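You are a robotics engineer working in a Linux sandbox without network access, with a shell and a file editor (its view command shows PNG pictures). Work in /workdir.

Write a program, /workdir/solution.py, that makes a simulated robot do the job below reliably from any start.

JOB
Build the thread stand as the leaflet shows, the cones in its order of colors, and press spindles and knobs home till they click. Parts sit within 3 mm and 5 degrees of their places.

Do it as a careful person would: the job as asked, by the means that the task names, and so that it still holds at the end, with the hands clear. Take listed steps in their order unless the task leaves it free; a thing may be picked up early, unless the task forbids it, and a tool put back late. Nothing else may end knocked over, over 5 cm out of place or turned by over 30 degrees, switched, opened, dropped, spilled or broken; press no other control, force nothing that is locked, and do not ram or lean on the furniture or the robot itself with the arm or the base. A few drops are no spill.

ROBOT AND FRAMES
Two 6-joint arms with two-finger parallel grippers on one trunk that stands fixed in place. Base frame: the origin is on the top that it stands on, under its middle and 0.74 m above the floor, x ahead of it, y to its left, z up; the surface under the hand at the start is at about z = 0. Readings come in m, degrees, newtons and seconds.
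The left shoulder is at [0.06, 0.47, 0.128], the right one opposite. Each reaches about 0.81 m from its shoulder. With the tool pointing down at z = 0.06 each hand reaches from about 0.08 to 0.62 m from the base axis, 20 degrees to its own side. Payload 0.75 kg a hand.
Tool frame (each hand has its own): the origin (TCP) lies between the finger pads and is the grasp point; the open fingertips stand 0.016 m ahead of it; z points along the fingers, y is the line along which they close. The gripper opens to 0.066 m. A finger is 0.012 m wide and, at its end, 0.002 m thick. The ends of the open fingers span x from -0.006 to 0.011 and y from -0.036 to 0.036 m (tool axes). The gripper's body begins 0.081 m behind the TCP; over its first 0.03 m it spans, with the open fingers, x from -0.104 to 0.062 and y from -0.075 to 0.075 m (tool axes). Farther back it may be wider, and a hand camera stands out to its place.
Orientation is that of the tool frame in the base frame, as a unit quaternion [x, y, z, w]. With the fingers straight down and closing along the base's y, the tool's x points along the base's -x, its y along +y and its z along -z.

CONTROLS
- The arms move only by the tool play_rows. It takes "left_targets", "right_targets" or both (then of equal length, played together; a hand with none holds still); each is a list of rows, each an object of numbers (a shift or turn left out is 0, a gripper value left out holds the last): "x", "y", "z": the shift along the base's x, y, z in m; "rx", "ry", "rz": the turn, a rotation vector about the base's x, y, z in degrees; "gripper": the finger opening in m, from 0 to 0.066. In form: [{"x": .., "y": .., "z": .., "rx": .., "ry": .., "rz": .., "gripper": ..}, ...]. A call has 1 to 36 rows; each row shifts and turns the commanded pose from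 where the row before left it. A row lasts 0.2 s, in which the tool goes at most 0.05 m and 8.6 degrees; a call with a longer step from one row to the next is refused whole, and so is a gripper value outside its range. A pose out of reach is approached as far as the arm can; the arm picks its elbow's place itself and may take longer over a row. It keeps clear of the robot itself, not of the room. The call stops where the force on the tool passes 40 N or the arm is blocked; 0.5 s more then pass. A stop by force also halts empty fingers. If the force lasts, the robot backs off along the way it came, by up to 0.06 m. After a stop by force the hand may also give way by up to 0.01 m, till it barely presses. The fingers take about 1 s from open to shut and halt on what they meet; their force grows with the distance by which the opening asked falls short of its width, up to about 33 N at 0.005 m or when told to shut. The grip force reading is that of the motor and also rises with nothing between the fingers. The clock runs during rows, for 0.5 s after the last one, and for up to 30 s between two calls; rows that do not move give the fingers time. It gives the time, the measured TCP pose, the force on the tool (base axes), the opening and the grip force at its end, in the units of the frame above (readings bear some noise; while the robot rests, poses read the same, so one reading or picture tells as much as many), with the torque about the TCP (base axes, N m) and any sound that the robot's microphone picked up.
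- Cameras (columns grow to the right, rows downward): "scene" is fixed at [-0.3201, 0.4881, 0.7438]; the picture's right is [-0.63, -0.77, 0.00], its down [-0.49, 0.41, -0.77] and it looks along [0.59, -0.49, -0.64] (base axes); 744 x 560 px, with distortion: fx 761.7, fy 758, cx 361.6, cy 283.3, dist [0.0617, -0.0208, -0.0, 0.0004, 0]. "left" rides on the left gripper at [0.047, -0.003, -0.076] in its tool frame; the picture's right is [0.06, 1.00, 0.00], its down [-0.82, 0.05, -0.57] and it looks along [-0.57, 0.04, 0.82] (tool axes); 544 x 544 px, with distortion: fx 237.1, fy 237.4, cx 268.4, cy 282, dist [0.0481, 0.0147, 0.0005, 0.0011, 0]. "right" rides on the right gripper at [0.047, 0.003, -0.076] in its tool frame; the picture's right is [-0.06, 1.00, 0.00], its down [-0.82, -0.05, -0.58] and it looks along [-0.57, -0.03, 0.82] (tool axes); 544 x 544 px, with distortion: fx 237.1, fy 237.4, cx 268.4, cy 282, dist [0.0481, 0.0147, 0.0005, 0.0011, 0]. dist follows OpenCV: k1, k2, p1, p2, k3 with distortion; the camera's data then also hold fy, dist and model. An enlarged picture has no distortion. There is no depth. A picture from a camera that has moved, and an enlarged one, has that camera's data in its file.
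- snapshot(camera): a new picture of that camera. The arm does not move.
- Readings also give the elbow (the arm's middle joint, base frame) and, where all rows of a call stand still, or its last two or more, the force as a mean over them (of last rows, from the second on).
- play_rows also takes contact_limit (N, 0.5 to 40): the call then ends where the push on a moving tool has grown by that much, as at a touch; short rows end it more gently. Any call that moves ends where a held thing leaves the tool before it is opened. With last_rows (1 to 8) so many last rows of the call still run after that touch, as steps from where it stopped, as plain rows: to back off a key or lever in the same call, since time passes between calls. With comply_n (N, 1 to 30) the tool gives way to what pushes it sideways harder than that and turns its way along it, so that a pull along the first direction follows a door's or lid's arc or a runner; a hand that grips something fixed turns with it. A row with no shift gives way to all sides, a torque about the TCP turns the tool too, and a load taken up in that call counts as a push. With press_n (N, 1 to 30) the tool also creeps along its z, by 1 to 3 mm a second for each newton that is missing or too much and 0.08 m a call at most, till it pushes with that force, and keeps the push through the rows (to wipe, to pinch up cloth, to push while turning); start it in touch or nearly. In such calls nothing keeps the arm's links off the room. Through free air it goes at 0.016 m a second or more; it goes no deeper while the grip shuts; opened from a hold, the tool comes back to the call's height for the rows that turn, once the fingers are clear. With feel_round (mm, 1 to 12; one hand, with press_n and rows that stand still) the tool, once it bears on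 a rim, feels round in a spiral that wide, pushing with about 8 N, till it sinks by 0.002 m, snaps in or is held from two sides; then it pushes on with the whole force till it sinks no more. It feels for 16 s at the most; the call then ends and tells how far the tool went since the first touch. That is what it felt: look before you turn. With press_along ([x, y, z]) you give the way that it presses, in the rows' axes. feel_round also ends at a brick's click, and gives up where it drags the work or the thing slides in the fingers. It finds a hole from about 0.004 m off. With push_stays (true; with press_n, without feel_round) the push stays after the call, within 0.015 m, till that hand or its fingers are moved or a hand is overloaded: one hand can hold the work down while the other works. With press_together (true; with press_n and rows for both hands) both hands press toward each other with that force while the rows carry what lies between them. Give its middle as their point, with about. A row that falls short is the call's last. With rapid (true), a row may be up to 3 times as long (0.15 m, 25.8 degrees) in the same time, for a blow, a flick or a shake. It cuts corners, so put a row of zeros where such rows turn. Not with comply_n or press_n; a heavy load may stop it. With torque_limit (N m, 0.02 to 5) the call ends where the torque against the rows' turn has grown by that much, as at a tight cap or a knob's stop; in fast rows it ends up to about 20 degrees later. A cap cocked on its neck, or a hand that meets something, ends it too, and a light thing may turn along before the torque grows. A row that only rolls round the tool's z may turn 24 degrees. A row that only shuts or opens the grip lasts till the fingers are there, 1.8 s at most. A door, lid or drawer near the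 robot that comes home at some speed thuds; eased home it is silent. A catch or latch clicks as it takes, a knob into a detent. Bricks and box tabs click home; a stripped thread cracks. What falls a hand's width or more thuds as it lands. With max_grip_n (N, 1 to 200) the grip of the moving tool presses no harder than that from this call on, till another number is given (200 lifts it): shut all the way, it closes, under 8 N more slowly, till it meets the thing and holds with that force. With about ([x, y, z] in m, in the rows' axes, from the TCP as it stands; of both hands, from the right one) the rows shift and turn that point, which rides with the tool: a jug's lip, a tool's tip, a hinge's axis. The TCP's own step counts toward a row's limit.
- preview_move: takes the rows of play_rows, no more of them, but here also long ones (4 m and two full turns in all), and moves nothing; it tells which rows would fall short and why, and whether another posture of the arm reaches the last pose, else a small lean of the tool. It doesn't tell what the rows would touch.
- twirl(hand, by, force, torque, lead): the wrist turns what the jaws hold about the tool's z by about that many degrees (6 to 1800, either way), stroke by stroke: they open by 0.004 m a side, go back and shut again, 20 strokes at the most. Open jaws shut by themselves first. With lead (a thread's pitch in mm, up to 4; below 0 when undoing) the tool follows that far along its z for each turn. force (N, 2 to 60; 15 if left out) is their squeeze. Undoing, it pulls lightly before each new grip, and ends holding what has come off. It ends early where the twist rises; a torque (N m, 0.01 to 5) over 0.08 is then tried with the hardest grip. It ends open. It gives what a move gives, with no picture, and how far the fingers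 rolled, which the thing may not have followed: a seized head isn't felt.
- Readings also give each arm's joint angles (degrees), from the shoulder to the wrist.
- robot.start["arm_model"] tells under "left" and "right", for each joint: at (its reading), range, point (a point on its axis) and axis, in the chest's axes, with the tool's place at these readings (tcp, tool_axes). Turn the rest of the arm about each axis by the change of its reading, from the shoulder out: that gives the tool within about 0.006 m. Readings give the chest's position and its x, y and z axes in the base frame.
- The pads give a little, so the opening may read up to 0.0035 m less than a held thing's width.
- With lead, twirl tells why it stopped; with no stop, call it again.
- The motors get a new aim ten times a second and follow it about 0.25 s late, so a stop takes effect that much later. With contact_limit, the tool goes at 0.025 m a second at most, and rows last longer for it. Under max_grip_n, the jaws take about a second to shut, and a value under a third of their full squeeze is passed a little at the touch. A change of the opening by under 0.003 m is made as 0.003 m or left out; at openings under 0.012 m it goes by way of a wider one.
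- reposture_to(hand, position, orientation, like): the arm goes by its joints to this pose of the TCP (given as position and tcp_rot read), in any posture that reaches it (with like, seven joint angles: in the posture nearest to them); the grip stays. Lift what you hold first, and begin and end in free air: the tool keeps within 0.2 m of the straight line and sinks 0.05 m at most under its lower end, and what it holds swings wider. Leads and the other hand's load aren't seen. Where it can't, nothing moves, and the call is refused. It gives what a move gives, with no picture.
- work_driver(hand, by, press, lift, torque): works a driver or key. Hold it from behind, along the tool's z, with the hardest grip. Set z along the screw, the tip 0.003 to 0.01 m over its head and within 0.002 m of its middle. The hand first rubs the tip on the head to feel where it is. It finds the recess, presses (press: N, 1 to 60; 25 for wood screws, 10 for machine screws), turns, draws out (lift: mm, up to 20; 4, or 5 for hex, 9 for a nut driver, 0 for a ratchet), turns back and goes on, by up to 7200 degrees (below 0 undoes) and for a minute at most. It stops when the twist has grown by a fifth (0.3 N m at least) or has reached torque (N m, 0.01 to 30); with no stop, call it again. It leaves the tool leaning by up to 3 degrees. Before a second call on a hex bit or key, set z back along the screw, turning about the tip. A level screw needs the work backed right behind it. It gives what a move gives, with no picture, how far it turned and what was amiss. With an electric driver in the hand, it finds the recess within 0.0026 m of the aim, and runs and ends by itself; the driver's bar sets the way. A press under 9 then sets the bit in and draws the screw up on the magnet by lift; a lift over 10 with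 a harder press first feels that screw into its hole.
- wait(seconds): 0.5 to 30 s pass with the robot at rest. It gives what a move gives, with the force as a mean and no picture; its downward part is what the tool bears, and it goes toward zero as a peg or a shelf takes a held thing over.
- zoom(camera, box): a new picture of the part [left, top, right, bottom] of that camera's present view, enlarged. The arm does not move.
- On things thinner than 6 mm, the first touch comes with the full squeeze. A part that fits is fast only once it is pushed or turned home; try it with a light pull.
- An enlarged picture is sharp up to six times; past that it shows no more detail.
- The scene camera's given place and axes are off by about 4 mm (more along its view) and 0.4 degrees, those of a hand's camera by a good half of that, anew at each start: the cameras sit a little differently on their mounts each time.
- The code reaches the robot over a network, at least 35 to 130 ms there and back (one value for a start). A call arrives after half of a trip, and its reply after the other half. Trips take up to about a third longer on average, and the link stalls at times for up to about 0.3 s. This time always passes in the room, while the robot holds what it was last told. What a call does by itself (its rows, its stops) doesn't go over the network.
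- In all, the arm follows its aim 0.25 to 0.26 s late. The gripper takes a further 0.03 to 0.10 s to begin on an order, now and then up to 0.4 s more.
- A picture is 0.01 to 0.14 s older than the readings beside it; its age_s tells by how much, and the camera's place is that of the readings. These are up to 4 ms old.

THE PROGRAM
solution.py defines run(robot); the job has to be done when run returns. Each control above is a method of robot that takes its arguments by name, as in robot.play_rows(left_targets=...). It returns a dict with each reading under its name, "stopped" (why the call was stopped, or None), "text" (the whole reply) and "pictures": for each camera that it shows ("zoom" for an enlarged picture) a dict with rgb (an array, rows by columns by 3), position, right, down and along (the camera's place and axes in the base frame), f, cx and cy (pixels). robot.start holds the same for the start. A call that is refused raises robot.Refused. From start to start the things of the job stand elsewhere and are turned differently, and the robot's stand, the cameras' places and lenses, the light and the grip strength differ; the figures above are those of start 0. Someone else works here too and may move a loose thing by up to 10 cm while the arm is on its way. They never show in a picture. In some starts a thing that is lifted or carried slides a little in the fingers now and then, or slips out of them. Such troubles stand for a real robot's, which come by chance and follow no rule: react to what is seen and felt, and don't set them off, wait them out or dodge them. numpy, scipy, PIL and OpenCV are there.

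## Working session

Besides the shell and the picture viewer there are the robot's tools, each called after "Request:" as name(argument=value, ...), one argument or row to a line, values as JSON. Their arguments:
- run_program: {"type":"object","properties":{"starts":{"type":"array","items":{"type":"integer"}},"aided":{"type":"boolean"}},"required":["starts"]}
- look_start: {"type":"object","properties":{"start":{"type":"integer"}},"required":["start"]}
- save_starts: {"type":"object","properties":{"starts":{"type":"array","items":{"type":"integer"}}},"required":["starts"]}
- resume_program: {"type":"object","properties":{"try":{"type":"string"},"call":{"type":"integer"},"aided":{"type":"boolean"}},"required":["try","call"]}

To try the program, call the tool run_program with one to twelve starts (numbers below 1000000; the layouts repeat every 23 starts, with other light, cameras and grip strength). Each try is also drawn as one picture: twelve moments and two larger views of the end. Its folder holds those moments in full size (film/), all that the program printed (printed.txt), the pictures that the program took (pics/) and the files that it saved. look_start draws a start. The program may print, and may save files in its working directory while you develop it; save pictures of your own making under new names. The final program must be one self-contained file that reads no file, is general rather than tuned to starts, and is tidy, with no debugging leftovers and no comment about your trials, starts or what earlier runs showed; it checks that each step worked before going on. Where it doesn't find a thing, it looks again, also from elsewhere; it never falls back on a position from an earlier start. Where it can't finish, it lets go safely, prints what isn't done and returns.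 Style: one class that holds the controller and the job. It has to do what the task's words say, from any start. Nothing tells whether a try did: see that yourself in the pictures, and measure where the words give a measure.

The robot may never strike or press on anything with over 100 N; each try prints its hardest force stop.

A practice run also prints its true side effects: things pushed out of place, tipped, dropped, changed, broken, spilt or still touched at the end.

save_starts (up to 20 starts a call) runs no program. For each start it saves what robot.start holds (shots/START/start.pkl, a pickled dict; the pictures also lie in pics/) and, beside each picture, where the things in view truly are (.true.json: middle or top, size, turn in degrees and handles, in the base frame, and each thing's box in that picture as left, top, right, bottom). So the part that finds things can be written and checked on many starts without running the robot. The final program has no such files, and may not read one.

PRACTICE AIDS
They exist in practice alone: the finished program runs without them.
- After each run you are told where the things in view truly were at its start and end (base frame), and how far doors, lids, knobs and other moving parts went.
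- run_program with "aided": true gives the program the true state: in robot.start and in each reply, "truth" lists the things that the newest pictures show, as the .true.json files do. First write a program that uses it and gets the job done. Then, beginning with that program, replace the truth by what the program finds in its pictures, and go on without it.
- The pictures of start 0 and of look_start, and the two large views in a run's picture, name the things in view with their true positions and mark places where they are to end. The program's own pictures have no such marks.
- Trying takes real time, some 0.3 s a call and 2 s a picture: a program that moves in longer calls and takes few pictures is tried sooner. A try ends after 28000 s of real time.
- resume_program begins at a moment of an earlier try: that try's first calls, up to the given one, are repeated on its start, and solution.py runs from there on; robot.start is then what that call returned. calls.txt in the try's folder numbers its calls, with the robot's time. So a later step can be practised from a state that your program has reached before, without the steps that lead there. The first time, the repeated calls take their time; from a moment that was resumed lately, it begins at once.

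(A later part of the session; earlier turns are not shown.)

```bash
cd /workdir && cat src/30_vision.py src/40_spot.py src/45_stray.py
```

```text
def edge(points, across, along, sign):
    """Rows of an edge model. sign: 1 if brighter toward across, -1 if darker, 0 if not known."""
    points = np.asarray(points, float)
    return np.c_[points, np.broadcast_to(across, points.shape), np.broadcast_to(along, points.shape), np.full(len(points), sign)]


def line_edge(a, b, n, across, sign=1):
    return edge(np.linspace(a, b, n), across, unit(np.subtract(b, a)), sign)


def ring_edge(middle, radius, n, sign=1):
    a = np.arange(n) * 2 * np.pi / n
    out = np.c_[np.cos(a), np.sin(a), np.zeros(n)]
    return edge(middle + radius * out, out, np.cross(UP, out), sign)


def slab_edge(x, y, z, corner, spacing, sign):
    """The outline of a level rectangle, without its corners; across points outward."""
    nx, ny = (int((hi - lo - 2 * corner) / spacing) + 2 for lo, hi in (x, y))
    return np.concatenate([line_edge((x[0] + corner, y[k], z), (x[1] - corner, y[k], z), nx, (0, 2 * k - 1, 0), sign) for k in (0, 1)]
                          + [line_edge((x[k], y[0] + corner, z), (x[k], y[1] - corner, z), ny, (2 * k - 1, 0, 0), sign) for k in (0, 1)])


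FLAT_EDGES = {
    "base": np.concatenate([slab_edge((-0.168, 0.168), (-0.048, 0.036), 0, 0.01, 0.005, -1),
                            slab_edge((-0.12, 0.12), (-0.045, -0.03), 0.0003, 0.002, 0.005, 1)]
                           + [ring_edge((x, 0, 0), HOLE_RADIUS, 24) for x in HOLE_X]),
    "bar": np.concatenate([slab_edge((-0.16, 0.16), (-0.011, 0.011), 0.009, 0.005, 0.005, 0)]
                          + [ring_edge((x, 0, 0.009), 0.0045, 16, 0) for x in HOLE_X[::5]]
                          + [ring_edge((x, 0, 0.0091), r, 14, sign) for x in EYELET_X for r, sign in ((0.0055, -1), (0.0029, 1))]),
    "rack": slab_edge((-0.067, 0.067), (-0.0443, 0.0443), RACK_TOP, 0.006, 0.004, 0),
    "leaflet": slab_edge((-0.21, 0.21), (0, 0.3), 0, 0.005, 0.008, -1),
}


def model_edges(kind, eye):
    """The edges of a thing that show from the eye, all in the thing's own frame."""
    if kind in FLAT_EDGES:
        return FLAT_EDGES[kind]
    shape = TURNED[kind]
    outline = np.array(shape.outline) / 1000
    edges = [ring_edge((0, 0, z / 1000), r / 1000, 36, sign) for z, r, sign in shape.rims]
    for (z0, r0), (z1, r1) in zip(outline, outline[1:]):
        if z1 - z0 > 0.007:
            cosine = (r0 + (r1 - r0) * (eye[2] - z0) / (z1 - z0)) / max(np.hypot(eye[0], eye[1]), 1e-6)
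            for side in (-1, 1) if abs(cosine) < 0.97 else ():
                out = turn_z(np.arctan2(eye[1], eye[0]) + side * np.arccos(cosine))[:, 0]
                edges.append(line_edge(r0 * out + z0 * UP, r1 * out + z1 * UP, int(np.sqrt(z1 - z0) * 100), out, 0))
    edges = np.concatenate(edges)
    ahead = edges[:, None, :3] + unit(eye - edges[:, :3])[:, None] * np.geomspace(0.001, 0.18, 30)[:, None]
    radius = np.hypot(ahead[..., 0], ahead[..., 1])
    inside = (radius < np.interp(ahead[..., 2], *outline.T, left=0, right=0) - 1e-4) & (radius > shape.bore / 1000 + 1e-4)
    return edges[~inside.any(1)]


def in_sight(view, points, screen=np.zeros((0, 4))):
    """Which points lie in the picture, not hidden by the fingers or by the balls of the screen."""
    eye = view.pose[:3, 3]
    shown = (sample(view.free, project(view, points), cv2.INTER_NEAREST) > 0) & (unit(points - eye) @ view.pose[:3, 2] > 0.2)
    if shown.any():
        shown[shown] = ~blocked(eye, points[shown], screen)
    return shown


def trace_edges(view, T, edges, reach):
    """Seeks each edge of a model placed at T across its projection, up to reach pixels away."""
    points = carry(T, edges[:, :3])
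    at = project(view, points)
    across, along = (project(view, points + 1e-4 * edges[:, k:k + 3] @ T[:3, :3].T) - at for k in (3, 6))
    along = unit(along)
    normal = np.c_[-along[:, 1], along[:, 0]]
    normal *= np.sign((across * normal).sum(1) + 1e-12)[:, None]
    steps = np.arange(-reach - 1.0, reach + 1.01, 0.5)
    spots = at[:, None] + normal[:, None] * steps[:, None]
    colours = np.maximum(sum(sample(view.colours, spots + k * along[:, None], cv2.INTER_CUBIC) for k in (-1, 0, 1)) / 3, 0)

    def slopes(profile):
        rise, sign = profile[:, 2:] - profile[:, :-2], edges[:, 9:]
        return np.where(sign == 0, np.sqrt((rise ** 2).mean(2)), sign * rise.mean(2))

    slope = slopes(colours ** GAMMA)
    row, k = np.arange(len(at)), np.clip(slope.argmax(1), 1, slope.shape[1] - 2)
    a, b, c = slope[row, k - 1], slope[row, k], slope[row, k + 1]
    found = at + normal * (steps[k + 1] + 0.5 * np.clip(0.5 * (a - c) / np.minimum(a - 2 * b + c, -1e-9), -1, 1))[:, None]
    good = (slopes(colours)[row, k] > 3 + 2.5 * view.grain) & (b >= a) & (b >= c) & (sample(view.free, found, cv2.INTER_NEAREST) > 0)
    return Record(view=view, points=edges[good, :3], pixels=found[good], normal=normal[good], shown=len(edges))


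def fit_pose(views, kind, T, spread, reaches, pivot=(0, 0, 0), screen=np.zeros((0, 4)), squash=1.0):
    """Fits a thing's pose to the edges in the views, starting from T.

    spread tells how far it may be off: along and about its own axes, turning about the pivot.
    reaches are the search widths (m), screen holds the balls of other things that may hide it,
    and squash is the share of its width along y that is left in a grip."""
    spread, x = np.asarray(spread, float), np.zeros(6)
    free = np.diag(spread)[spread > 0]

    def pose(x):
        return T @ frame(x[:3] + pivot, turn(x[3:])) @ frame(np.negative(pivot))

    def misses(x):
        P = pose(x)
        return np.concatenate([((project(e.view, carry(P, e.points)) - e.pixels) * e.normal).sum(1) for e in seen])

    for reach in reaches:
        seen, noise, P = [], [], pose(x)
        for view in views:
            eye = view.pose[:3, 3]
            edges = model_edges(kind, carry(inverse(P), eye)) * np.r_[np.tile((1, squash, 1), 3), 1]
            edges = edges[in_sight(view, carry(P, edges[:, :3]), screen)]
            if len(edges):
                scale = view.f / np.median((carry(P, edges[:, :3]) - eye) @ view.pose[:3, 2])
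                seen.append(trace_edges(view, P, edges, np.clip(reach * scale, 1.5, 60)))
                noise += [max(0.3, reach * scale / 6)] * len(seen[-1].points)
        if len(noise) < 10:
            return Record(pose=T, share=0.0, count=0, shown=sum(e.shown for e in seen), cover=np.diag(spread ** 2))
        noise = np.array(noise)
        for _ in range(3):
            miss = misses(x)
            J = np.stack([(misses(x + 1e-3 * d) - miss) / 1e-3 for d in free], 1)
            step = np.zeros(len(free))
            for _ in range(6):
                weight = 0.25 / (noise ** 2 + (miss + J @ step) ** 2)
                H = J.T @ (J * weight[:, None]) + np.eye(len(free))
                step = -np.linalg.solve(H, J.T @ (weight * miss) + x[spread > 0] / spread[spread > 0])
            x = x + step @ free
            if np.abs(J @ step).max() < 0.5:
                break
    count, shown = int((np.abs(misses(x)) < np.maximum(0.7, 2 * noise)).sum()), sum(e.shown for e in seen)
    return Record(pose=pose(x), share=count / shown, count=count, shown=shown, cover=free.T @ np.linalg.inv(H) @ free)


def dark_spots(view):
    """Pixels of small round dark spots on a light ground."""
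    size = int(0.03 * view.f / max(view.pose[2, 3], 0.1)) | 1
    ground = cv2.morphologyEx(view.grey, cv2.MORPH_CLOSE, cv2.getStructuringElement(cv2.MORPH_RECT, (size, size)))
    mask = (view.grey < 0.68 * ground) & (ground > 0.65 * np.percentile(view.grey, 97)) & (view.free > 0)
    _, _, stats, middles = cv2.connectedComponentsWithStats(mask.astype(np.uint8))
    area = stats[:, 4] * pixel_area(view, middles, BASE_TOP)
    near = np.linalg.norm(on_level(view, middles, BASE_TOP)[:, :2] - (0.2, 0), axis=1) < 0.36
    return middles[(stats[:, 4] > 8) & (stats[:, 4] > 0.5 * stats[:, 2] * stats[:, 3]) & (area > 3e-5) & (area < 3.5e-4) & near]


def spot_base(view, near=None):
    """Finds the empty base by its row of holes, in a view whose pose may be some degrees off."""
    pixels = dark_spots(view)
    spots = on_level(view, pixels, BASE_TOP)
    guesses = []
    for i, j in zip(*np.nonzero(np.abs(np.linalg.norm(spots[:, None] - spots, axis=2) / 0.121 - 1) < 0.25)):
        for k in range(4):
            step = (spots[j] - spots[i]) / (HOLE_X[k + 2] - HOLE_X[k])
            holes = spots[i] + (HOLE_X - HOLE_X[k])[:, None] * step
            T = frame(holes.mean(0), turn_z(np.arctan2(step[1], step[0])))
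            if near is not None and (T[:3, 0] @ near[:3, 0] < 0.95 or np.linalg.norm(T[:3, 3] - near[:3, 3]) > 0.06):
                continue
            gaps = np.linalg.norm(holes[:, None] - spots, axis=2)
            hit = gaps.min(1) < 0.016
            strip, beside = (sample(view.grey, project(view, carry(T, [(x, y, 0) for x in np.linspace(-0.1, 0.1, 15)]))) for y in (-0.0375, 0.018))
            dark = ((strip < 0.6 * beside) & (strip > 0)).mean()
            if hit.sum() >= 4 and dark > 0.3:
                guesses.append((hit.sum() + 2 * dark, T, hit, pixels[gaps.argmin(1)[hit]]))
    best, tried = None, set()
    for _, T, hit, matched in sorted(guesses, key=lambda g: -g[0]):
        key = hit.tobytes() + matched.tobytes()
        if key in tried or len(tried) == 5:
            continue
        tried.add(key)
        holes, eye = np.c_[HOLE_X, np.zeros((6, 2))][hit], view.pose[:3, 3]

        def moved(x):
            swing = frame(eye, turn(x[:3])) @ frame(-eye)
            return swing @ shifted(T, x[3:6]) @ frame(R=turn_z(x[6]))

        x = least_squares(lambda x: np.r_[(project(view, carry(moved(x), holes)) - matched).ravel() / 0.5,
                                         x / (0.04, 0.04, 0.04, 0.1, 0.1, 0.004, 0.1)], np.zeros(7), x_scale=0.01).x
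        fit = fit_pose([view], "base", moved(x), (0.02, 0.02, 0.02, 0.1, 0.1, 0.1), (0.006, 0.004, 0.002, 0.001, 0.0005, 0.0005))
        if fit.share > 0.65 and fit.count > 130 and (best is None or fit.count > best.count):
            best = fit
            if fit.share > 0.8:
                break
    return best



def coloured(view, colour):
    """The mask of a colour in a wide view, with the table taken as white."""
    if view.hsv is None:
        table = np.array([(x, y, 0) for x in np.arange(0.03, 0.48, 0.01) for y in np.arange(-0.42, 0.42, 0.01)])
        table = table[in_sight(view, table)]
        white = np.median(sample(view.colours, project(view, table)) if len(table) > 50 else view.colours[view.free > 0], 0)
        view.hsv = cv2.cvtColor(view.colours / np.maximum(white, 1), cv2.COLOR_RGB2HSV)
        view.hsv[..., 0] = (view.hsv[..., 0] + 40) % 360 - 40
    return cv2.inRange(view.hsv, *np.transpose(COLOURS[colour]).astype(float)) & view.free


def masked(view, balls):
    """The view without the parts of it that the balls cover."""
    free, c = view.free.copy(), carry(inverse(view.pose), balls[:, :3])
    ahead = unit(c)[:, 2] > 0.4
    radii = view.f * (balls[:, 3] + 0.003) * np.linalg.norm(c, axis=1) / np.maximum(c[:, 2], 1e-3) ** 2
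    for pixel, radius in zip(project(view, balls[ahead, :3]), radii[ahead]):
        cv2.circle(free, pixel.astype(int), int(min(radius, 999)) + 1, 0, -1)
    return Record(**{**vars(view), "free": free})


def in_workspace(points):
    return (np.abs(np.asarray(points)[..., :2] - (0.3, 0)) < (0.37, 0.56)).all(-1)


def blobs(view, colour, z, least, most):
    """The middle pixels of the patches of a colour whose area, if they lie at the level z, is within bounds."""
    mask = cv2.morphologyEx(coloured(view, colour), cv2.MORPH_OPEN, np.ones((2, 2)))
    _, _, stats, middles = cv2.connectedComponentsWithStats(mask)
    points, area = on_level(view, middles, z), stats[:, 4] * pixel_area(view, middles, z)
    return middles[1:][((area > least) & (area < most) & (stats[:, 4] > 12) & in_workspace(points))[1:]]


def flat_shapes(views, colour, z, half, angles, least, step=0.003):
    """Level poses at which a rectangle of that half size (a disc, for a single number) has the colour and its surround has not."""
    grid = np.stack(np.broadcast_arrays(np.arange(-0.1, 0.7, step)[:, None], np.arange(-0.6, 0.6, step), z), -1)
    hits, looks = np.zeros((2, *grid.shape[:2]), np.float32)
    for view in views:
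        pixels, sight = project(view, grid), unit(grid - view.pose[:3, 3])
        weight = (sample(view.free, pixels, cv2.INTER_NEAREST) > 0) * (sight @ view.pose[:3, 2] > 0.3) * np.maximum(-sight[..., 2] - 0.4, 0) ** 2
        hits, looks = hits + weight * sample(coloured(view, colour), pixels, cv2.INTER_NEAREST), looks + weight
    seen, hits = np.float32(looks > 0), np.float32(hits / np.maximum(looks, 1e-9))
    reach = int(np.linalg.norm(half) / step) + 6
    x, y = np.mgrid[-reach:reach + 1, -reach:reach + 1] * step
    best, best_angle = np.zeros((2, *seen.shape))
    for a in angles:
        if np.isscalar(half):
            out = np.hypot(x, y) - half
        else:
            out = np.maximum(np.abs(x * np.cos(a) + y * np.sin(a)) - half[0], np.abs(y * np.cos(a) - x * np.sin(a)) - half[1])
        shares = []
        for zone in (out < -0.002, (out > 0.005) & (out < 0.014)):
            hit, looked = (cv2.filter2D(image, -1, np.float32(zone / zone.sum()), borderType=cv2.BORDER_CONSTANT) for image in (hits, seen))
            shares.append(hit / np.maximum(looked, 0.8 if not shares else 0.3))
        score = shares[0] - shares[1]
        best_angle, best = np.where(score > best, a, best_angle), np.maximum(best, score)
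    peaks = np.argwhere((best > least) & (best == cv2.dilate(best, np.ones((15, 15)))))
    return [level_pose((*grid[i, j, :2], best_angle[i, j]), z) for i, j in sorted(peaks, key=lambda p: -best[tuple(p)])[:8]]


def spot_leaflet(view):
    """Finds the leaflet by the row of four cones in its picture of the finished stand."""
    drawn = DRAWN_CONES @ turn_x(LEAFLET_SLOPE).T
    z = drawn[:, 2].mean() + 0.005
    spots = [(colour, on_level(view, pixel, z)) for colour in CONE_COLOURS for pixel in blobs(view, colour, z, 6e-5, 8e-4)]
    rows = []
    for (first, a), (last, b) in permutations(spots, 2):
        if first != last and b[1] < a[1] - 0.04 and np.linalg.norm(b - a) < 0.07:
            row = [min(spots, key=lambda s: np.linalg.norm(s[1] - p)) for p in np.linspace(a, b, 4)]
            if {colour for colour, _ in row} == set(CONE_COLOURS):
                rows.append(row)
    for row in rows:
        points = np.array([on_level(view, project(view, p), height + 0.005) for (_, p), height in zip(row, drawn[:, 2])])
        along, drawn_along = points[3] - points[0], drawn[3] - drawn[0]
        yaw = np.arctan2(along[1], along[0]) - np.arctan2(drawn_along[1], drawn_along[0])
        foot = points.mean(0) - turn_z(yaw) @ drawn.mean(0)
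        T = frame(foot, turn_z(yaw) @ turn_x(LEAFLET_SLOPE))
        fit = fit_pose([view], "leaflet", T, (0.01, 0.005, 0.01, 0.02, 0.08, 0.05), (0.02, 0.012, 0.006, 0.003, 0.002))
        level = abs(fit.pose[2, 3]) < 0.012 and abs(fit.pose[2, 0]) < 0.03
        if level and fit.share > 0.45 and fit.count > 30 and np.linalg.norm(carry(fit.pose, DRAWN_CONES) - points, axis=1).max() < 0.012:
            return Record(pose=fit.pose, order=[colour for colour, _ in row], share=fit.share)
    return None


def evidence(view, colour, screen):
    """The view, with pictures that are high on a thing of that colour; a rod is known as a light streak."""
    light = np.float32(coloured(view, colour)) if colour else np.log(view.colours[..., 2] + 20) / 0.15
    view, mm = masked(view, screen), 0.001 * view.f / view.pose[2, 3]
    light, kernel = cv2.GaussianBlur(light, (0, 0), 0.8 * mm), np.ones((int(3 * mm) | 1,) * 2)
    view.inner, view.outer = cv2.dilate(light, kernel), cv2.erode(light, kernel)
    view.seeds = np.argwhere((light - cv2.blur(light, (int((120 if colour else 30) * mm),) * 2) > 0.4) & (view.free > 0))[:, ::-1]
    view.seeds = view.seeds[in_workspace(on_level(view, view.seeds, 0.03)) & (rays(view, view.seeds)[:, 2] < -0.55)]
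    return view


def likeness(views, kind, middles, axes):
    """How well rollers with those middles and axes stand out in the views, judged on lines across them."""
    _, half, radius = ROLLER[kind]
    along, weights = np.r_[np.linspace(-0.88, 0.88, 9), -1, 1], np.r_[np.ones(9), -2, -2]
    hits, looks, shadow = 0, 4, 0.005 if kind in ("pad", "bar") else 0.0015
    for view in views:
        sight = unit(middles - view.pose[:3, 3])
        across, facing = unit(np.cross(axes, sight)), np.abs((axes * sight).sum(1, keepdims=True))
        straight, cap = half * np.sqrt(1.0001 - facing ** 2), radius * facing + 1e-4
        width = radius * np.sqrt(1 - np.clip((np.abs(along) * (straight + cap) - straight) / cap, 0, 0.88) ** 2)
        lines = (middles[:, None] + (along * half)[:, None] * axes[:, None]
                 + (along * cap + (0.0035 + shadow) * np.trunc(along))[..., None] * np.cross(sight, across)[:, None])
        rises, shown = [], sight @ view.pose[:3, 2:3] > 0.4
        for side in (-across[:, None], across[:, None]):
            inner, outer = (project(view, lines + (width + extra)[..., None] * side) for extra in (-0.004, shadow))
            rises.append(sample(view.inner, inner) - sample(view.outer, outer))
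            shown = shown & (sample(view.free, inner, cv2.INTER_NEAREST) > 0) & (sample(view.free, outer, cv2.INTER_NEAREST) > 0)
        hits, looks = hits + (np.clip(np.minimum(*rises), 0, 1) * shown) @ weights, looks + shown[:, :9].sum(1)
    return hits / looks


def roller_poses(views, kind, balls, around, within, luck):
    """Groups of poses of a part that may lie any way up, the likeliest first, found by drawing many and bettering the best.

    The part is expected to lie about that near to a point, outside the balls, and to rest on them or on the table."""
    middle, half, radius = ROLLER[kind]
    points = np.concatenate([np.zeros((0, 3))] + [
        on_level(view, view.seeds[luck.integers(len(view.seeds), size=n)], 0.004 + luck.exponential(0.02, (n, 1)).clip(0, 0.15))
        for view in views for n in [30000 // len(views)] if len(view.seeds)])
    points = points[np.linalg.norm(points[:, :2] - around[:2], axis=1) < 2 * within + half]
    if len(points) < 20:
        return []
    axes = unit(luck.normal(size=points.shape) * np.array([(1, 1, 0), (1, 1, 0), (1, 1, 0.3), (1, 1, 1), (0.01, 0.01, 1)])[luck.integers(5, size=len(points))])
    middles, size, tree = points + luck.uniform(-0.5, 0.5, (len(points), 1)) * half * axes, max(half, radius), cKDTree(balls[:, :3])
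    for step in (0.01, 0.008, 0.006, 0.004, 0.003, 0.002, 0.001, 0):
        lowest = half * np.abs(axes[:, 2]) + (0.005 if kind == "bar" else radius * np.hypot(*axes.T[:2])) - 0.001
        middles[:, 2] = np.maximum(middles[:, 2], lowest)
        distance, nearest = tree.query(middles[:, None] + half * np.linspace(-0.9, 0.9, 7)[:, None] * axes[:, None], distance_upper_bound=0.06)
        gaps = distance - np.r_[balls[:, 3], 0][nearest]
        afloat = np.clip(np.minimum(middles[:, 2] - lowest, gaps.min(1) - radius - 0.002), 0, 0.01)
        far = np.linalg.norm(middles[:, :2] - around[:2], axis=1) / within
        scores = likeness(views, kind, middles, axes) - (gaps < 0).mean(1) - 20 * afloat - 0.15 * np.minimum(far, 1.4) ** 2
        if step == 0.01:
            order = np.argsort(-scores)[:4000]
            cells = (middles[order, :2] // 0.04) @ (1, 100)
            best = order[np.sort(np.concatenate([np.flatnonzero(cells == cell)[:15] for cell in set(cells)]))][:200]
        else:
            best = scores.reshape(-1, 20).argmax(1) + 20 * np.arange(len(scores) // 20)
        middles, axes, scores = (np.repeat(values[best], 20, 0) for values in (middles, axes, scores))
        shakes = step * luck.random((len(axes), 1)) * (np.arange(len(axes)) % 20 > 0)[:, None]
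        middles = middles + shakes * (0.6 * luck.normal(size=axes.shape) + half / 0.03 * axes * luck.normal(size=shakes.shape))
        axes = unit(axes + 0.6 * shakes / size * luck.normal(size=axes.shape))
    groups = []
    for k in 20 * np.argsort(-scores[::20])[:(scores[::20] > 0.2).sum()]:
        group = next((group for group in groups if np.linalg.norm(middles[k] - middles[group[0]]) < 0.025 + half / 2), None)
        if group is None:
            groups.append([k])
            if len(groups) < 5: LOG("  likely", kind, round(scores[k], 2), middles[k] * 1e3, axes[k])  # dev
        elif all(np.linalg.norm(middles[k] - middles[j]) + size * np.linalg.norm(np.cross(axes[k], axes[j])) > min(0.006, size / 2) for j in group):
            group.append(k)
    return [[frame(middles[k], axis_frame(kind, way * axes[k])) @ frame(-middle * UP) for k in group[:8] for way in (1, -1)] for group in groups]


def best_roller(views, kind, poses, screen, solid):
    """The best fit of a part to the views from any of the poses; it is judged view by view, as they differ a little."""
    middle, half, radius = ROLLER[kind]
    swing, pivot = 0.005 / max(half, radius), middle * UP
    spread = np.array([0.005, 0.005, 0.005, 0.1 if kind == "bar" else swing, swing, swing * (kind == "bar")])

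    def possible(pose):
        own = carry_balls(pose, BALLS[kind])
        return bottom(own) > -0.008 and (gap_to_balls(own, solid) > -0.008 or (kind in RODS and abs(pose[2, 2]) > 0.99))

    def fitted(poses):
        fits = [fit_pose(views, kind, T, spread, (0.008, 0.004, 0.002), pivot, screen) for T in poses]
        return sorted((fit for fit in fits if possible(fit.pose)), key=lambda fit: -fit.count)[:4]

    fits = fitted(poses)
    if fits and half > 0.04:
        along, ways = (np.eye(3)[0], [fits[0].pose]) if kind == "bar" else (UP, [fits[0].pose, reverse(kind, fits[0].pose)])
        fits = fits[:2] + fitted([T @ frame(d * along) for T in ways for d in np.arange(-0.5 * half, 0.5 * half, 0.008)])
    for fit in fits:
        singles = [fit_pose([view], kind, fit.pose, spread * (0.3, 0.3, 0.3, 0.1, 0.1, 0.1), (0.003, 0.0015, 0.0007, 0.0005), pivot, screen) for view in views]
        due = [max(single.shown, 0.7 * len(model_edges(kind, carry(inverse(fit.pose), view.pose[:3, 3])))) for single, view in zip(singles, views)]
        fit.share = sum(single.count for single in singles) / sum(due)
        LOG("    fit", kind, round(fit.share, 2), [(round(s.share, 2), s.count) for s in singles], carry(fit.pose, pivot) * 1e3, fit.pose[:3, 2]) if VERBOSE else 0  # dev
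    return max(fits, key=lambda fit: fit.share, default=Record(pose=poses[0], share=0.0))


def reverse(kind, pose):
    return pose @ frame(2 * ROLLER[kind][0] * UP, turn_y(np.pi))


def axis_frame(kind, axis):
    """The axes of a part with that long or turning axis, its y level."""
    R = turn_z(np.arctan2(axis[1], axis[0])) @ turn_y(np.arccos(np.clip(axis[2], -1, 1)))
    return R @ turn_y(-np.pi / 2) if kind == "bar" else R


def resting_pose(kind, spot, R):
    """The pose of a part that is turned so and touches the table, its middle over the spot."""
    T = frame(spot, R) @ frame(-ROLLER[kind][0] * UP)
    if kind not in TURNED:
        return shifted(T, -bottom(carry_balls(T, BALLS[kind])) * UP)
    return shifted(T, (max(r * np.hypot(*R[:2, 2]) - z * R[2, 2] for z, r in TURNED[kind].outline) / 1000 - T[2, 3]) * UP)
```

```bash
cd /workdir && cat src/50_class.py
```

```text
class ThreadStand:
    """The controller of both arms and the job."""

    def __init__(self, robot):
        self.robot, self.state = robot, robot.start
        self.lens = {name: picture for name, picture in robot.start["pictures"].items()}
        self.arm = {hand: self.new_arm(hand) for hand in HANDS}
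        self.things = {name: Record(kind=kind, colour=colour, on=None, local=None, lost=True, stray=False, hole=None, home=False) for name, kind, colour in THINGS}
        self.order = None
        self.fixtures = {"trunk": np.r_[balls_between((0, 0, 0.03), (0, 0, 0.06), 0.055), balls_between((0, 0, 0.095), (-0.154, 0, 0.563), 0.025)]}
        for hand, arm in self.arm.items():
            self.rebase(hand)
            foot = arm.shoulder * (1, 1, 0)
            self.fixtures[hand] = np.r_[balls_between(foot + 0.03 * UP, foot + 0.13 * UP, 0.07), carry_balls(frame(foot), balls_in_ring(0.09, 0.005, 0.015, 30))]
        self.clicks, self.offers, self.searches = 0, 0, Counter()
        self.luck, self.unrest = np.random.default_rng(0), 0.0

    # ---- Arms

    def new_arm(self, hand):
        picture = self.lens[hand]
        arm = Record(shoulder=np.add(self.state["arm_model"][hand]["point"][1], self.state["chest position"]).round(3),
                     zero=np.zeros(6), calibration=np.zeros(12))
        arm.told_mount = arm.mount = inverse(self.reading(hand)) @ self.camera_frame(picture)
        return arm

    @staticmethod
    def camera_frame(picture):
        u, _, vt = np.linalg.svd(np.stack([picture["right"], picture["down"], picture["along"]], 1))
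        return frame(picture["position"], u @ vt)

    def reading(self, hand):
        return frame(self.state[hand + "_position"], Rotation.from_quat(self.state[hand + "_tcp_rot"]).as_matrix())

    def joints(self, hand):
        """The true joint angles: those read, plus each joint's calibrated zero."""
        arm = self.arm[hand]
        return arm_angles(arm.shoulder, self.reading(hand)) + arm.zero

    def tool(self, hand, q=None):
        return arm_points(self.arm[hand].shoulder, self.joints(hand) if q is None else q)[2]

    def solve(self, hand, T):
        """Joint angles for a tool frame, or None beyond the arm's reach."""
        q = arm_angles(self.arm[hand].shoulder, T)
        return q if (q > JOINT_LOW).all() and (q < JOINT_HIGH).all() else None

    def play(self, hand, rows, **options):
        try:
            self.state = self.robot.play_rows(**{hand + "_targets": rows}, **options)
        except self.robot.Refused as refusal:
            raise RuntimeError(f"a move was refused ({refusal})")
        self.clicks += any(line.startswith("heard") and ("snap" in line or "click" in line) for line in self.state["text"].splitlines())
        if self.state["stopped"]:
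            self.rebase(hand)
        return self.state["stopped"]

    def drive(self, hand, path, rest=0, opening=None, push=None, touching=False, **options):
        """Takes up the joints' slack and runs through joint angles, one row each, aiming ahead by friction and sag.

        push is a (point, force) that the hand is to exert at the end."""
        arm = self.arm[hand]
        start = anchor = self.joints(hand)
        way, rows = np.zeros(6), []
        taut = start + np.clip(path[0] - start, *np.radians([-0.06, 0.06]))
        for q in path if push else [taut, taut, *path]:
            moving = np.abs(q - anchor) > np.radians(0.05)
            way, anchor = np.where(moving, np.sign(q - anchor), way), np.where(moving, q, anchor)
            aim = q + way * FRICTION + self.sag(hand, q)
            if push:
                aim += joint_torques(arm.shoulder, q, *push) / STIFFNESS
            last, arm.command = arm.command, self.tool(hand, aim - arm.zero)
            step = np.r_[arm.command[:3, 3] - last[:3, 3], np.degrees(turn_vector(arm.command[:3, :3] @ last[:3, :3].T))]
            n = int(np.ceil(max(np.linalg.norm(step[:3]) / 0.049, np.linalg.norm(step[3:]) / 8.4, 1e-6)))
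            rows += [dict(zip(("x", "y", "z", "rx", "ry", "rz"), map(float, step / n)))] * n
        if opening is not None:
            rows[0] = dict(rows[0], gripper=float(opening))
        rows += [{}] * rest
        stopped = None
        while rows and not stopped:
            stopped, rows = self.play(hand, rows[:36], **options), rows[36:]
        q = self.joints(hand)
        ahead = aim - q - self.sag(hand, q)
        if not (stopped or push or touching):
            stuck = (len(path) < 3) & (way * (q - start) < np.radians(0.04))
            due = np.where(way == 0, np.clip(ahead, -FRICTION, FRICTION), way * (FRICTION - stuck * np.radians(0.12)))
            gain = np.where(np.abs(due - ahead) > np.radians(0.8), 0.8, arm.doubt)
            arm.command, arm.doubt = self.tool(hand, aim + gain * (due - ahead) - arm.zero), max(0.35, 0.7 * arm.doubt)
        return stopped

    def rebase(self, hand):
        """Takes the commanded pose to be the one that holds the arm where it is."""
        arm, q = self.arm[hand], self.joints(hand)
        arm.command, arm.doubt = self.tool(hand, q + self.sag(hand, q) - arm.zero), 1.0

    def sag(self, hand, q):
        return SAG * joint_torques(self.arm[hand].shoulder, q, self.tool(hand, q)[:3, 3], UP)

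    def glide(self, hand, goal, speed=0.05, **options):
        """Moves the tool along a straight line to a frame."""
        T = self.tool(hand)
        shift, swing = goal[:3, 3] - T[:3, 3], turn_vector(goal[:3, :3] @ T[:3, :3].T)
        n = int(np.ceil(max(np.linalg.norm(shift), 0.25 * np.linalg.norm(swing), 1e-6) / (0.2 * speed)))
        path = [arm_angles(self.arm[hand].shoulder, frame(T[:3, 3] + s * shift, turn(s * swing) @ T[:3, :3])) for s in np.arange(1, n + 1) / n]
        return self.drive(hand, path, **options)

    def steer(self, hand, goal, points, **options):
        """One short step that brings points of the tool to where the goal frame has them, moving only the joints that are worth their jitter."""
        shoulder, q, T, points = self.arm[hand].shoulder, self.joints(hand), self.tool(hand), np.atleast_2d(points)
        at, shift, swing = carry(T, points), np.diag([1, 1, 0.4]), np.diag([0.04, 0.04, 0.01])
        J = np.array([joint_torques(shoulder, q, p, force) for p in at for force in shift]
                     + [joint_torques(shoulder, q, at[0], np.zeros(3), moment) for moment in swing])
        due = np.r_[((carry(goal, points) - at) @ shift).ravel(), swing @ turn_vector(goal[:3, :3] @ T[:3, :3].T)]
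        steps = [np.linalg.lstsq(J * used, due, rcond=None)[0] * used for used in list(product((0, 1), repeat=6))[1:]]
        step = min(steps, key=lambda s: ((J @ s - due) ** 2).sum() + ((J * np.hypot(JITTER * (s != 0), 0.1 * s)) ** 2).sum())
        LOG("    steer", self.miss(hand, goal, points).mean(0) * 1e3, np.degrees(step)) if VERBOSE else 0  # dev
        return self.drive(hand, [q + step], **options)

    def miss(self, hand, goal, points):
        return carry(self.tool(hand), points) - carry(goal, points)

    def settle(self, hand, goal, points, within, tries=10):
        """Nudges the tool till points of it lie where the goal frame has them, judged mainly across the table."""
        for _ in range(tries):
            if np.linalg.norm(self.miss(hand, goal, points) * (1, 1, 0.35), axis=-1).max() < within:
                break
            self.steer(hand, goal, points)

    def grip(self, hand, opening):
        self.play(hand, [{"gripper": float(opening)}])
        return self.width(hand)

    def pinch(self, hand, opening):
        """Closes on something soft to just that opening, anew if the fingers come to rest elsewhere."""
        for _ in range(5):
            self.grip(hand, opening)
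            for _ in range(2):
                self.play(hand, [{}] * 3)
            LOG("  pinch", self.width(hand) * 1e3, self.state[hand + "_finger_force"])  # dev
            if abs(self.width(hand) - opening) < 0.0013:
                break
            self.grip(hand, opening + 0.012)
        return self.width(hand)

    # ---- The map of things

    def pose(self, name):
        """The frame of a thing or of a hand. A thing's own is kept relative to what it is on."""
        if name is None or name in HANDS:
            return np.eye(4) if name is None else self.tool(name)
        return self.pose(self.things[name].on) @ self.things[name].local

    def note(self, name, T, on=None):
        thing = self.things[name]
        thing.on, thing.local, thing.lost = on, inverse(self.pose(on)) @ T, False

    def lose(self, name):
        """Takes a part to be astray: anywhere near its place on the map, and any way up."""
        thing = self.things[name]
        self.note(name, self.pose(name))
        thing.lost, thing.stray, thing.hole, thing.home = True, True, None, False

    def held(self, hand):
        return next((name for name, thing in self.things.items() if thing.on == hand), None)

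    def balls(self, names):
        known = [carry_balls(self.pose(name), BALLS[self.things[name].kind]) for name in names if self.things[name].local is not None]
        return np.concatenate(known + [np.zeros((0, 4))])

    def screen(self, *names):
        """The balls of all that may hide these things."""
        return self.balls(name for name, thing in self.things.items() if name not in names and not thing.lost)

    # ---- Keeping clear

    def scenery(self, without=(), floor=0.0):
        """The balls of all that stands on the table and rises above the floor."""
        balls = np.concatenate([*self.fixtures.values(), self.balls(n for n, thing in self.things.items() if n not in without and thing.on not in HANDS)])
        return balls[balls[:, 2] + balls[:, 3] > floor + 0.003]

    def arm_balls(self, hand):
        """The balls of an arm and its load, with room to spare."""
        elbow, wrist, T = arm_points(self.arm[hand].shoulder, self.joints(hand))
        return np.concatenate([balls_between(self.arm[hand].shoulder, elbow, 0.06), balls_between(elbow, wrist, 0.06), balls_between(wrist, T[:3, 3], 0.06),
                               [[*carry(T, (0, 0, -0.1)), 0.13]], self.balls(filter(None, [self.held(hand)]))])

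    def gap(self, hand, q, balls, boxes, load=None, floor=0.0):
        """The least distance of the arm, its hand and its load from the balls, and of the hand's body from the floor."""
        shoulder = self.arm[hand].shoulder
        elbow, wrist, T = arm_points(shoulder, q)
        far = balls[np.linalg.norm(balls[:, :3] - shoulder, axis=1) > 0.17]
        gaps = [gap_to_boxes(boxes, T, balls), undersides(boxes, T)[-4:].min() - floor,
                gap_to_link(shoulder, elbow, 0.035, far), gap_to_link(elbow, wrist, 0.032, far)]
        if load is not None:
            gaps.append(gap_to_balls(carry_balls(T, load), balls))
        return min(gaps)

    def load(self, hand):
        thing = self.things.get(self.held(hand))
        return thing and carry_balls(thing.local, BALLS[thing.kind])

    def width(self, hand):
        return min(self.state[hand + "_grip_width"], OPEN)

    def route(self, hand, goal, opening=None, margin=0.02):
        """Joint angles of a clear way to the goal's joint angles, or None."""
        arm, start = self.arm[hand], self.joints(hand)
        balls, load = np.r_[self.scenery(), self.arm_balls(HANDS[hand == "left"])], self.load(hand)
        boxes = hand_boxes(max(self.width(hand), opening or 0))

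        def lowest(T):
            return min(undersides(boxes, T).min(), 9 if load is None else bottom(carry_balls(T, load)))

        ends = [(self.tool(hand, q)[:3, 3], self.gap(hand, q, balls, boxes, load), lowest(self.tool(hand, q))) for q in (start, goal)]

        def raised(q, z, inward):
            T = self.tool(hand, q)
            T[:2, 3] += inward * unit((arm.shoulder - T[:3, 3])[:2])
            T[2, 3] = max(T[2, 3], z)
            return np.clip(arm_angles(arm.shoulder, T), JOINT_LOW, JOINT_HIGH)

        def clear(a, b):
            for s in np.random.default_rng(0).permutation(np.linspace(0, 1, int(np.abs(b - a) @ (0.6, 0.6, 0.5, 0.25, 0.25, 0.12) / 0.012) + 2)):
                q = a + s * (b - a)
                T = self.tool(hand, q)
                need = min([margin] + [gap - 0.002 + 0.1 * np.linalg.norm(T[:3, 3] - end) for end, gap, _ in ends])
                height = min([CRUISE] + [z - 0.004 + 0.7 * np.linalg.norm(T[:2, 3] - end[:2]) for end, _, z in ends])
                if lowest(T) < height or self.gap(hand, q, balls, boxes, load) < need:
                    return False
            return True

        if clear(start, goal):
            return [goal]
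        low = min(end[2] for end, _, _ in ends)
        for inward in (0.0, 0.06, -0.06, 0.12):
            for z in np.arange(low + 0.04, 0.43, 0.03):
                a, b = raised(start, z, inward), raised(goal, z, inward)
                if clear(a, b) and clear(start, a) and clear(b, goal):
                    return [a, b, goal]
        rng = np.random.default_rng(1)
        trees = ([[start]], [[goal]])
        for n in range(400):
            mine, theirs = trees[n % 2], trees[1 - n % 2]
            branch = mine[rng.integers(len(mine))]
            T = self.tool(hand, branch[-1] + rng.normal(0, (0, 0, 0, 0.1, 0.1, 0.5)))
            q = self.solve(hand, shifted(T, rng.normal((0, 0, 0.03), 0.05)))
            if q is not None and clear(branch[-1], q):
                mine.append(branch + [q])
                other = min(theirs, key=lambda b: np.abs(b[-1] - q) @ (0.6, 0.6, 0.5, 0.25, 0.25, 0.12))
                if clear(q, other[-1]):
                    way = mine[-1] + other[::-1]
                    return (way[::-1] if n % 2 else way)[1:]
        return None

    def travel(self, hand, goal, opening=None, rest=1):
        """Goes to a tool frame by a clear way."""
        q = self.solve(hand, goal)
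        way = None if q is None else self.route(hand, q, opening)
        if way is None:
            raise RuntimeError(f"no clear way for the {hand} hand")
        speed, path, before = 0.026 if self.held(hand) else 0.04, [], self.joints(hand)
        for after in way:
            frames = [self.tool(hand, before + s * (after - before)) for s in np.linspace(0, 1, 5)]
            rows = sum(max(np.linalg.norm(a[:3, 3] - b[:3, 3]) / speed, np.linalg.norm(turn_vector(a[:3, :3] @ b[:3, :3].T)) / 0.125)
                       for a, b in zip(frames, frames[1:]))
            if rows > 0.02:
                n = int(np.ceil(rows)) + 2
                shares = np.cumsum(np.minimum(np.minimum(np.arange(n), np.arange(n)[::-1]) + 1, 3))
                path += [before + s * (after - before) for s in shares / shares[-1]]
                before = after
        stopped = self.drive(hand, path or [q], rest=rest, opening=opening)
        if stopped or np.linalg.norm(self.tool(hand)[:3, 3] - goal[:3, 3]) > 0.02:
            raise RuntimeError(f"the {hand} hand did not get there ({stopped})")

    def park(self, hand):
        goal = frame((0.26, SIDE[hand] * 0.53, 0.27), tool_axes(SIDE[hand] * 0.2))
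        if np.linalg.norm(self.tool(hand)[:3, 3] - goal[:3, 3]) > 0.03:
            self.travel(hand, goal, rest=0)

    # ---- Cameras

    def look(self, camera, points=None, border=0.1):
        """A picture free of distortion, enlarged to the points if any are given."""
        lens = self.lens[camera]
        size = np.array(lens["rgb"].shape[1::-1], float)
        box = np.r_[0, 0, size]
        if points is not None:
            pose = self.camera_frame(lens) if camera == "scene" else self.tool(camera) @ self.arm[camera].mount
            c = carry(inverse(pose), points)
            n = c[:, :2] / np.maximum(c[:, 2:], 0.3 * np.linalg.norm(c, axis=1, keepdims=True))
            r2 = (n ** 2).sum(1, keepdims=True)
            k1, k2 = lens.get("dist", (0, 0))[:2]
            pixels = np.clip(n * (1 + k1 * r2 + k2 * r2 ** 2) * lens["f"] + (lens["cx"], lens["cy"]), 0, size)
            half = size * np.clip((np.ptp(pixels, axis=0) / size).max() * (1 + 2 * border), 1 / 6, 1) / 2
            middle = np.clip((pixels.min(0) + pixels.max(0)) / 2, half, size - half)
            box = np.clip(np.r_[middle - half, middle + half], 0, np.r_[size, size])
        picture = self.robot.zoom(camera=camera, box=[round(float(b), 1) for b in box])["pictures"]["zoom"]
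        return self.make_view(camera, picture)

    def make_view(self, camera, picture):
        view = new_view(picture["rgb"])
        view.camera, view.f, view.centre, view.pose = camera, picture["f"], np.array([picture["cx"], picture["cy"]]), self.camera_frame(picture)
        if camera in HANDS:
            arm = self.arm[camera]
            view.read_joints = arm_angles(arm.shoulder, view.pose @ inverse(arm.told_mount))
            view.tool = self.tool(camera, view.read_joints + arm.zero)
            view.pose = view.tool @ arm.mount
            w = self.width(camera) / 2
            for s in (-1, 1):
                corners = [(x, s * (w + y), z) for z, xs, ys in FINGER for x in xs for y in ys]
                outline = np.clip(project(view, carry(view.tool, corners)), -3e4, 3e4).astype(np.int32)
                cv2.fillConvexPoly(view.free, cv2.convexHull(outline), 0)
        return view

    # ---- Calibration

    def find_base(self):
        """Notes the base's rough pose, from high above or from the scene camera."""
        for hand, x, y, heading in (("left", 0.22, 0.1, 0.0), ("right", 0.22, -0.1, 0.0), ("left", 0.12, 0.12, -0.3),
                                    ("right", 0.3, -0.13, 0.3), ("left", 0.3, 0.16, -0.3), ("right", 0.12, -0.14, 0.3)):
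            self.park(HANDS[hand == "left"])
            self.travel(hand, frame((x, y, 0.29), tool_axes(heading)))
            for camera in (hand, "scene"):
                fit = spot_base(self.look(camera))
                if fit:
                    return self.note("base", level_pose((*fit.pose[:2, 3], yaw_of(fit.pose)), BASE_TOP))
        raise RuntimeError("the base was not found")

    def calibration_frames(self, hand):
        """Tool frames that show the base with the wrist set in many ways."""
        shoulder, side = self.arm[hand].shoulder, SIDE[hand]
        for heading, lean, tip, height, aside in ((0, 0, 0, 0.22, 0.04), (75, 0, 0, 0.22, 0.03), (-60, 0, 0, 0.22, 0.05), (0, 0, 0, 0.3, 0.1),
                                                  (-30, 25, 0, 0.22, 0.0), (-70, 35, 0, 0.22, -0.04), (-120, 0, 0, 0.22, 0.05), (-60, 10, 25, 0.22, 0.0),
                                                  (-60, 10, -25, 0.22, 0.0), (20, -15, 0, 0.22, 0.03), (-90, 15, 0, 0.27, 0.0), (-10, 30, 0, 0.24, 0.08)):
            R = turn_z(side * np.radians(heading)) @ turn(np.radians([tip, 0, 0])) @ tool_axes(0, np.radians(lean))
            sight = R @ unit(np.array([-0.2, 0, 1.0]))
            target = self.pose("base")[:3, 3] + (0, side * aside, 0)
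            T = frame(target + sight * (height - BASE_TOP) / sight[2] + 0.03 * R[:, 0] * (-1, -1, 0), R)
            T[0, 3] = np.clip(T[0, 3], 0.08, 0.36)
            for _ in range(8):
                if self.solve(hand, T) is not None:
                    yield T
                    break
                T = shifted(T, 0.015 * unit((shoulder - T[:3, 3]) * (1, 1, 0)))

    def calibrate(self):
        """Finds each joint's zero and each camera's seat from many views of the base."""
        shots = []
        corners = [(x, y, 0) for x in (-0.18, 0.18) for y in (-0.06, 0.05)]
        for hand in HANDS:
            self.park(HANDS[hand == "left"])
            for T in self.calibration_frames(hand):
                try:
                    self.travel(hand, T, rest=2)
                except RuntimeError:
                    continue
                view = self.look(hand, carry(self.pose("base"), corners))
                fit = spot_base(view)
                if fit:
                    shots.append(Record(hand=hand, q=view.read_joints, base=inverse(view.pose) @ fit.pose,
                                        root=np.linalg.cholesky(np.linalg.inv(fit.cover + np.diag(np.square([2e-4] * 3 + [8e-4] * 3)))).T))
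                    misfits = self.fit_arms(shots)
        if shots:
            shots = [shot for shot, misfit in zip(shots, misfits) if misfit < 15]
        if min(sum(s.hand == hand for s in shots) for hand in HANDS) < 4:
            raise RuntimeError("too few views of the base to calibrate the arms")
        self.fit_arms(shots)

    def fit_arms(self, shots):
        """Fits the zeros, the cameras' seats and the base's pose to the shots; tells how badly each shot fits."""
        spread = np.tile([0.015, 0.008, 0.008, 0.025, 0.025, 0.025, 0.0025, 0.0025, 0.0025, 0.004, 0.004, 0.004], 2)
        first = {hand: 12 * k for k, hand in enumerate(HANDS)}

        def mount(x, hand):
            return self.arm[hand].told_mount @ frame(x[first[hand] + 6:][:3], turn(x[first[hand] + 9:][:3]))

        def misses(x):
            mounts, base, out = {hand: mount(x, hand) for hand in HANDS}, inverse(level_pose(x[24:], BASE_TOP)), [x[:24] / spread]
            for s in shots:
                D = base @ self.tool(s.hand, s.q + x[first[s.hand]:][:6]) @ mounts[s.hand] @ s.base
                out.append(s.root @ np.r_[D[:3, 3], cv2.Rodrigues(D[:3, :3])[0].ravel()])
            return np.concatenate(out)

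        base = self.pose("base")
        x = np.r_[self.arm["left"].calibration, self.arm["right"].calibration, base[:2, 3], yaw_of(base)]
        fit = least_squares(misses, x, x_scale=0.01, loss="soft_l1", f_scale=2.5, max_nfev=25)
        self.note("base", level_pose(fit.x[24:], BASE_TOP))
        for hand, arm in self.arm.items():
            arm.calibration = fit.x[first[hand]:][:12]
            arm.zero, arm.mount = arm.calibration[:6], mount(fit.x, hand)
        return np.abs(fit.fun[24:].reshape(-1, 6)).max(1)
```

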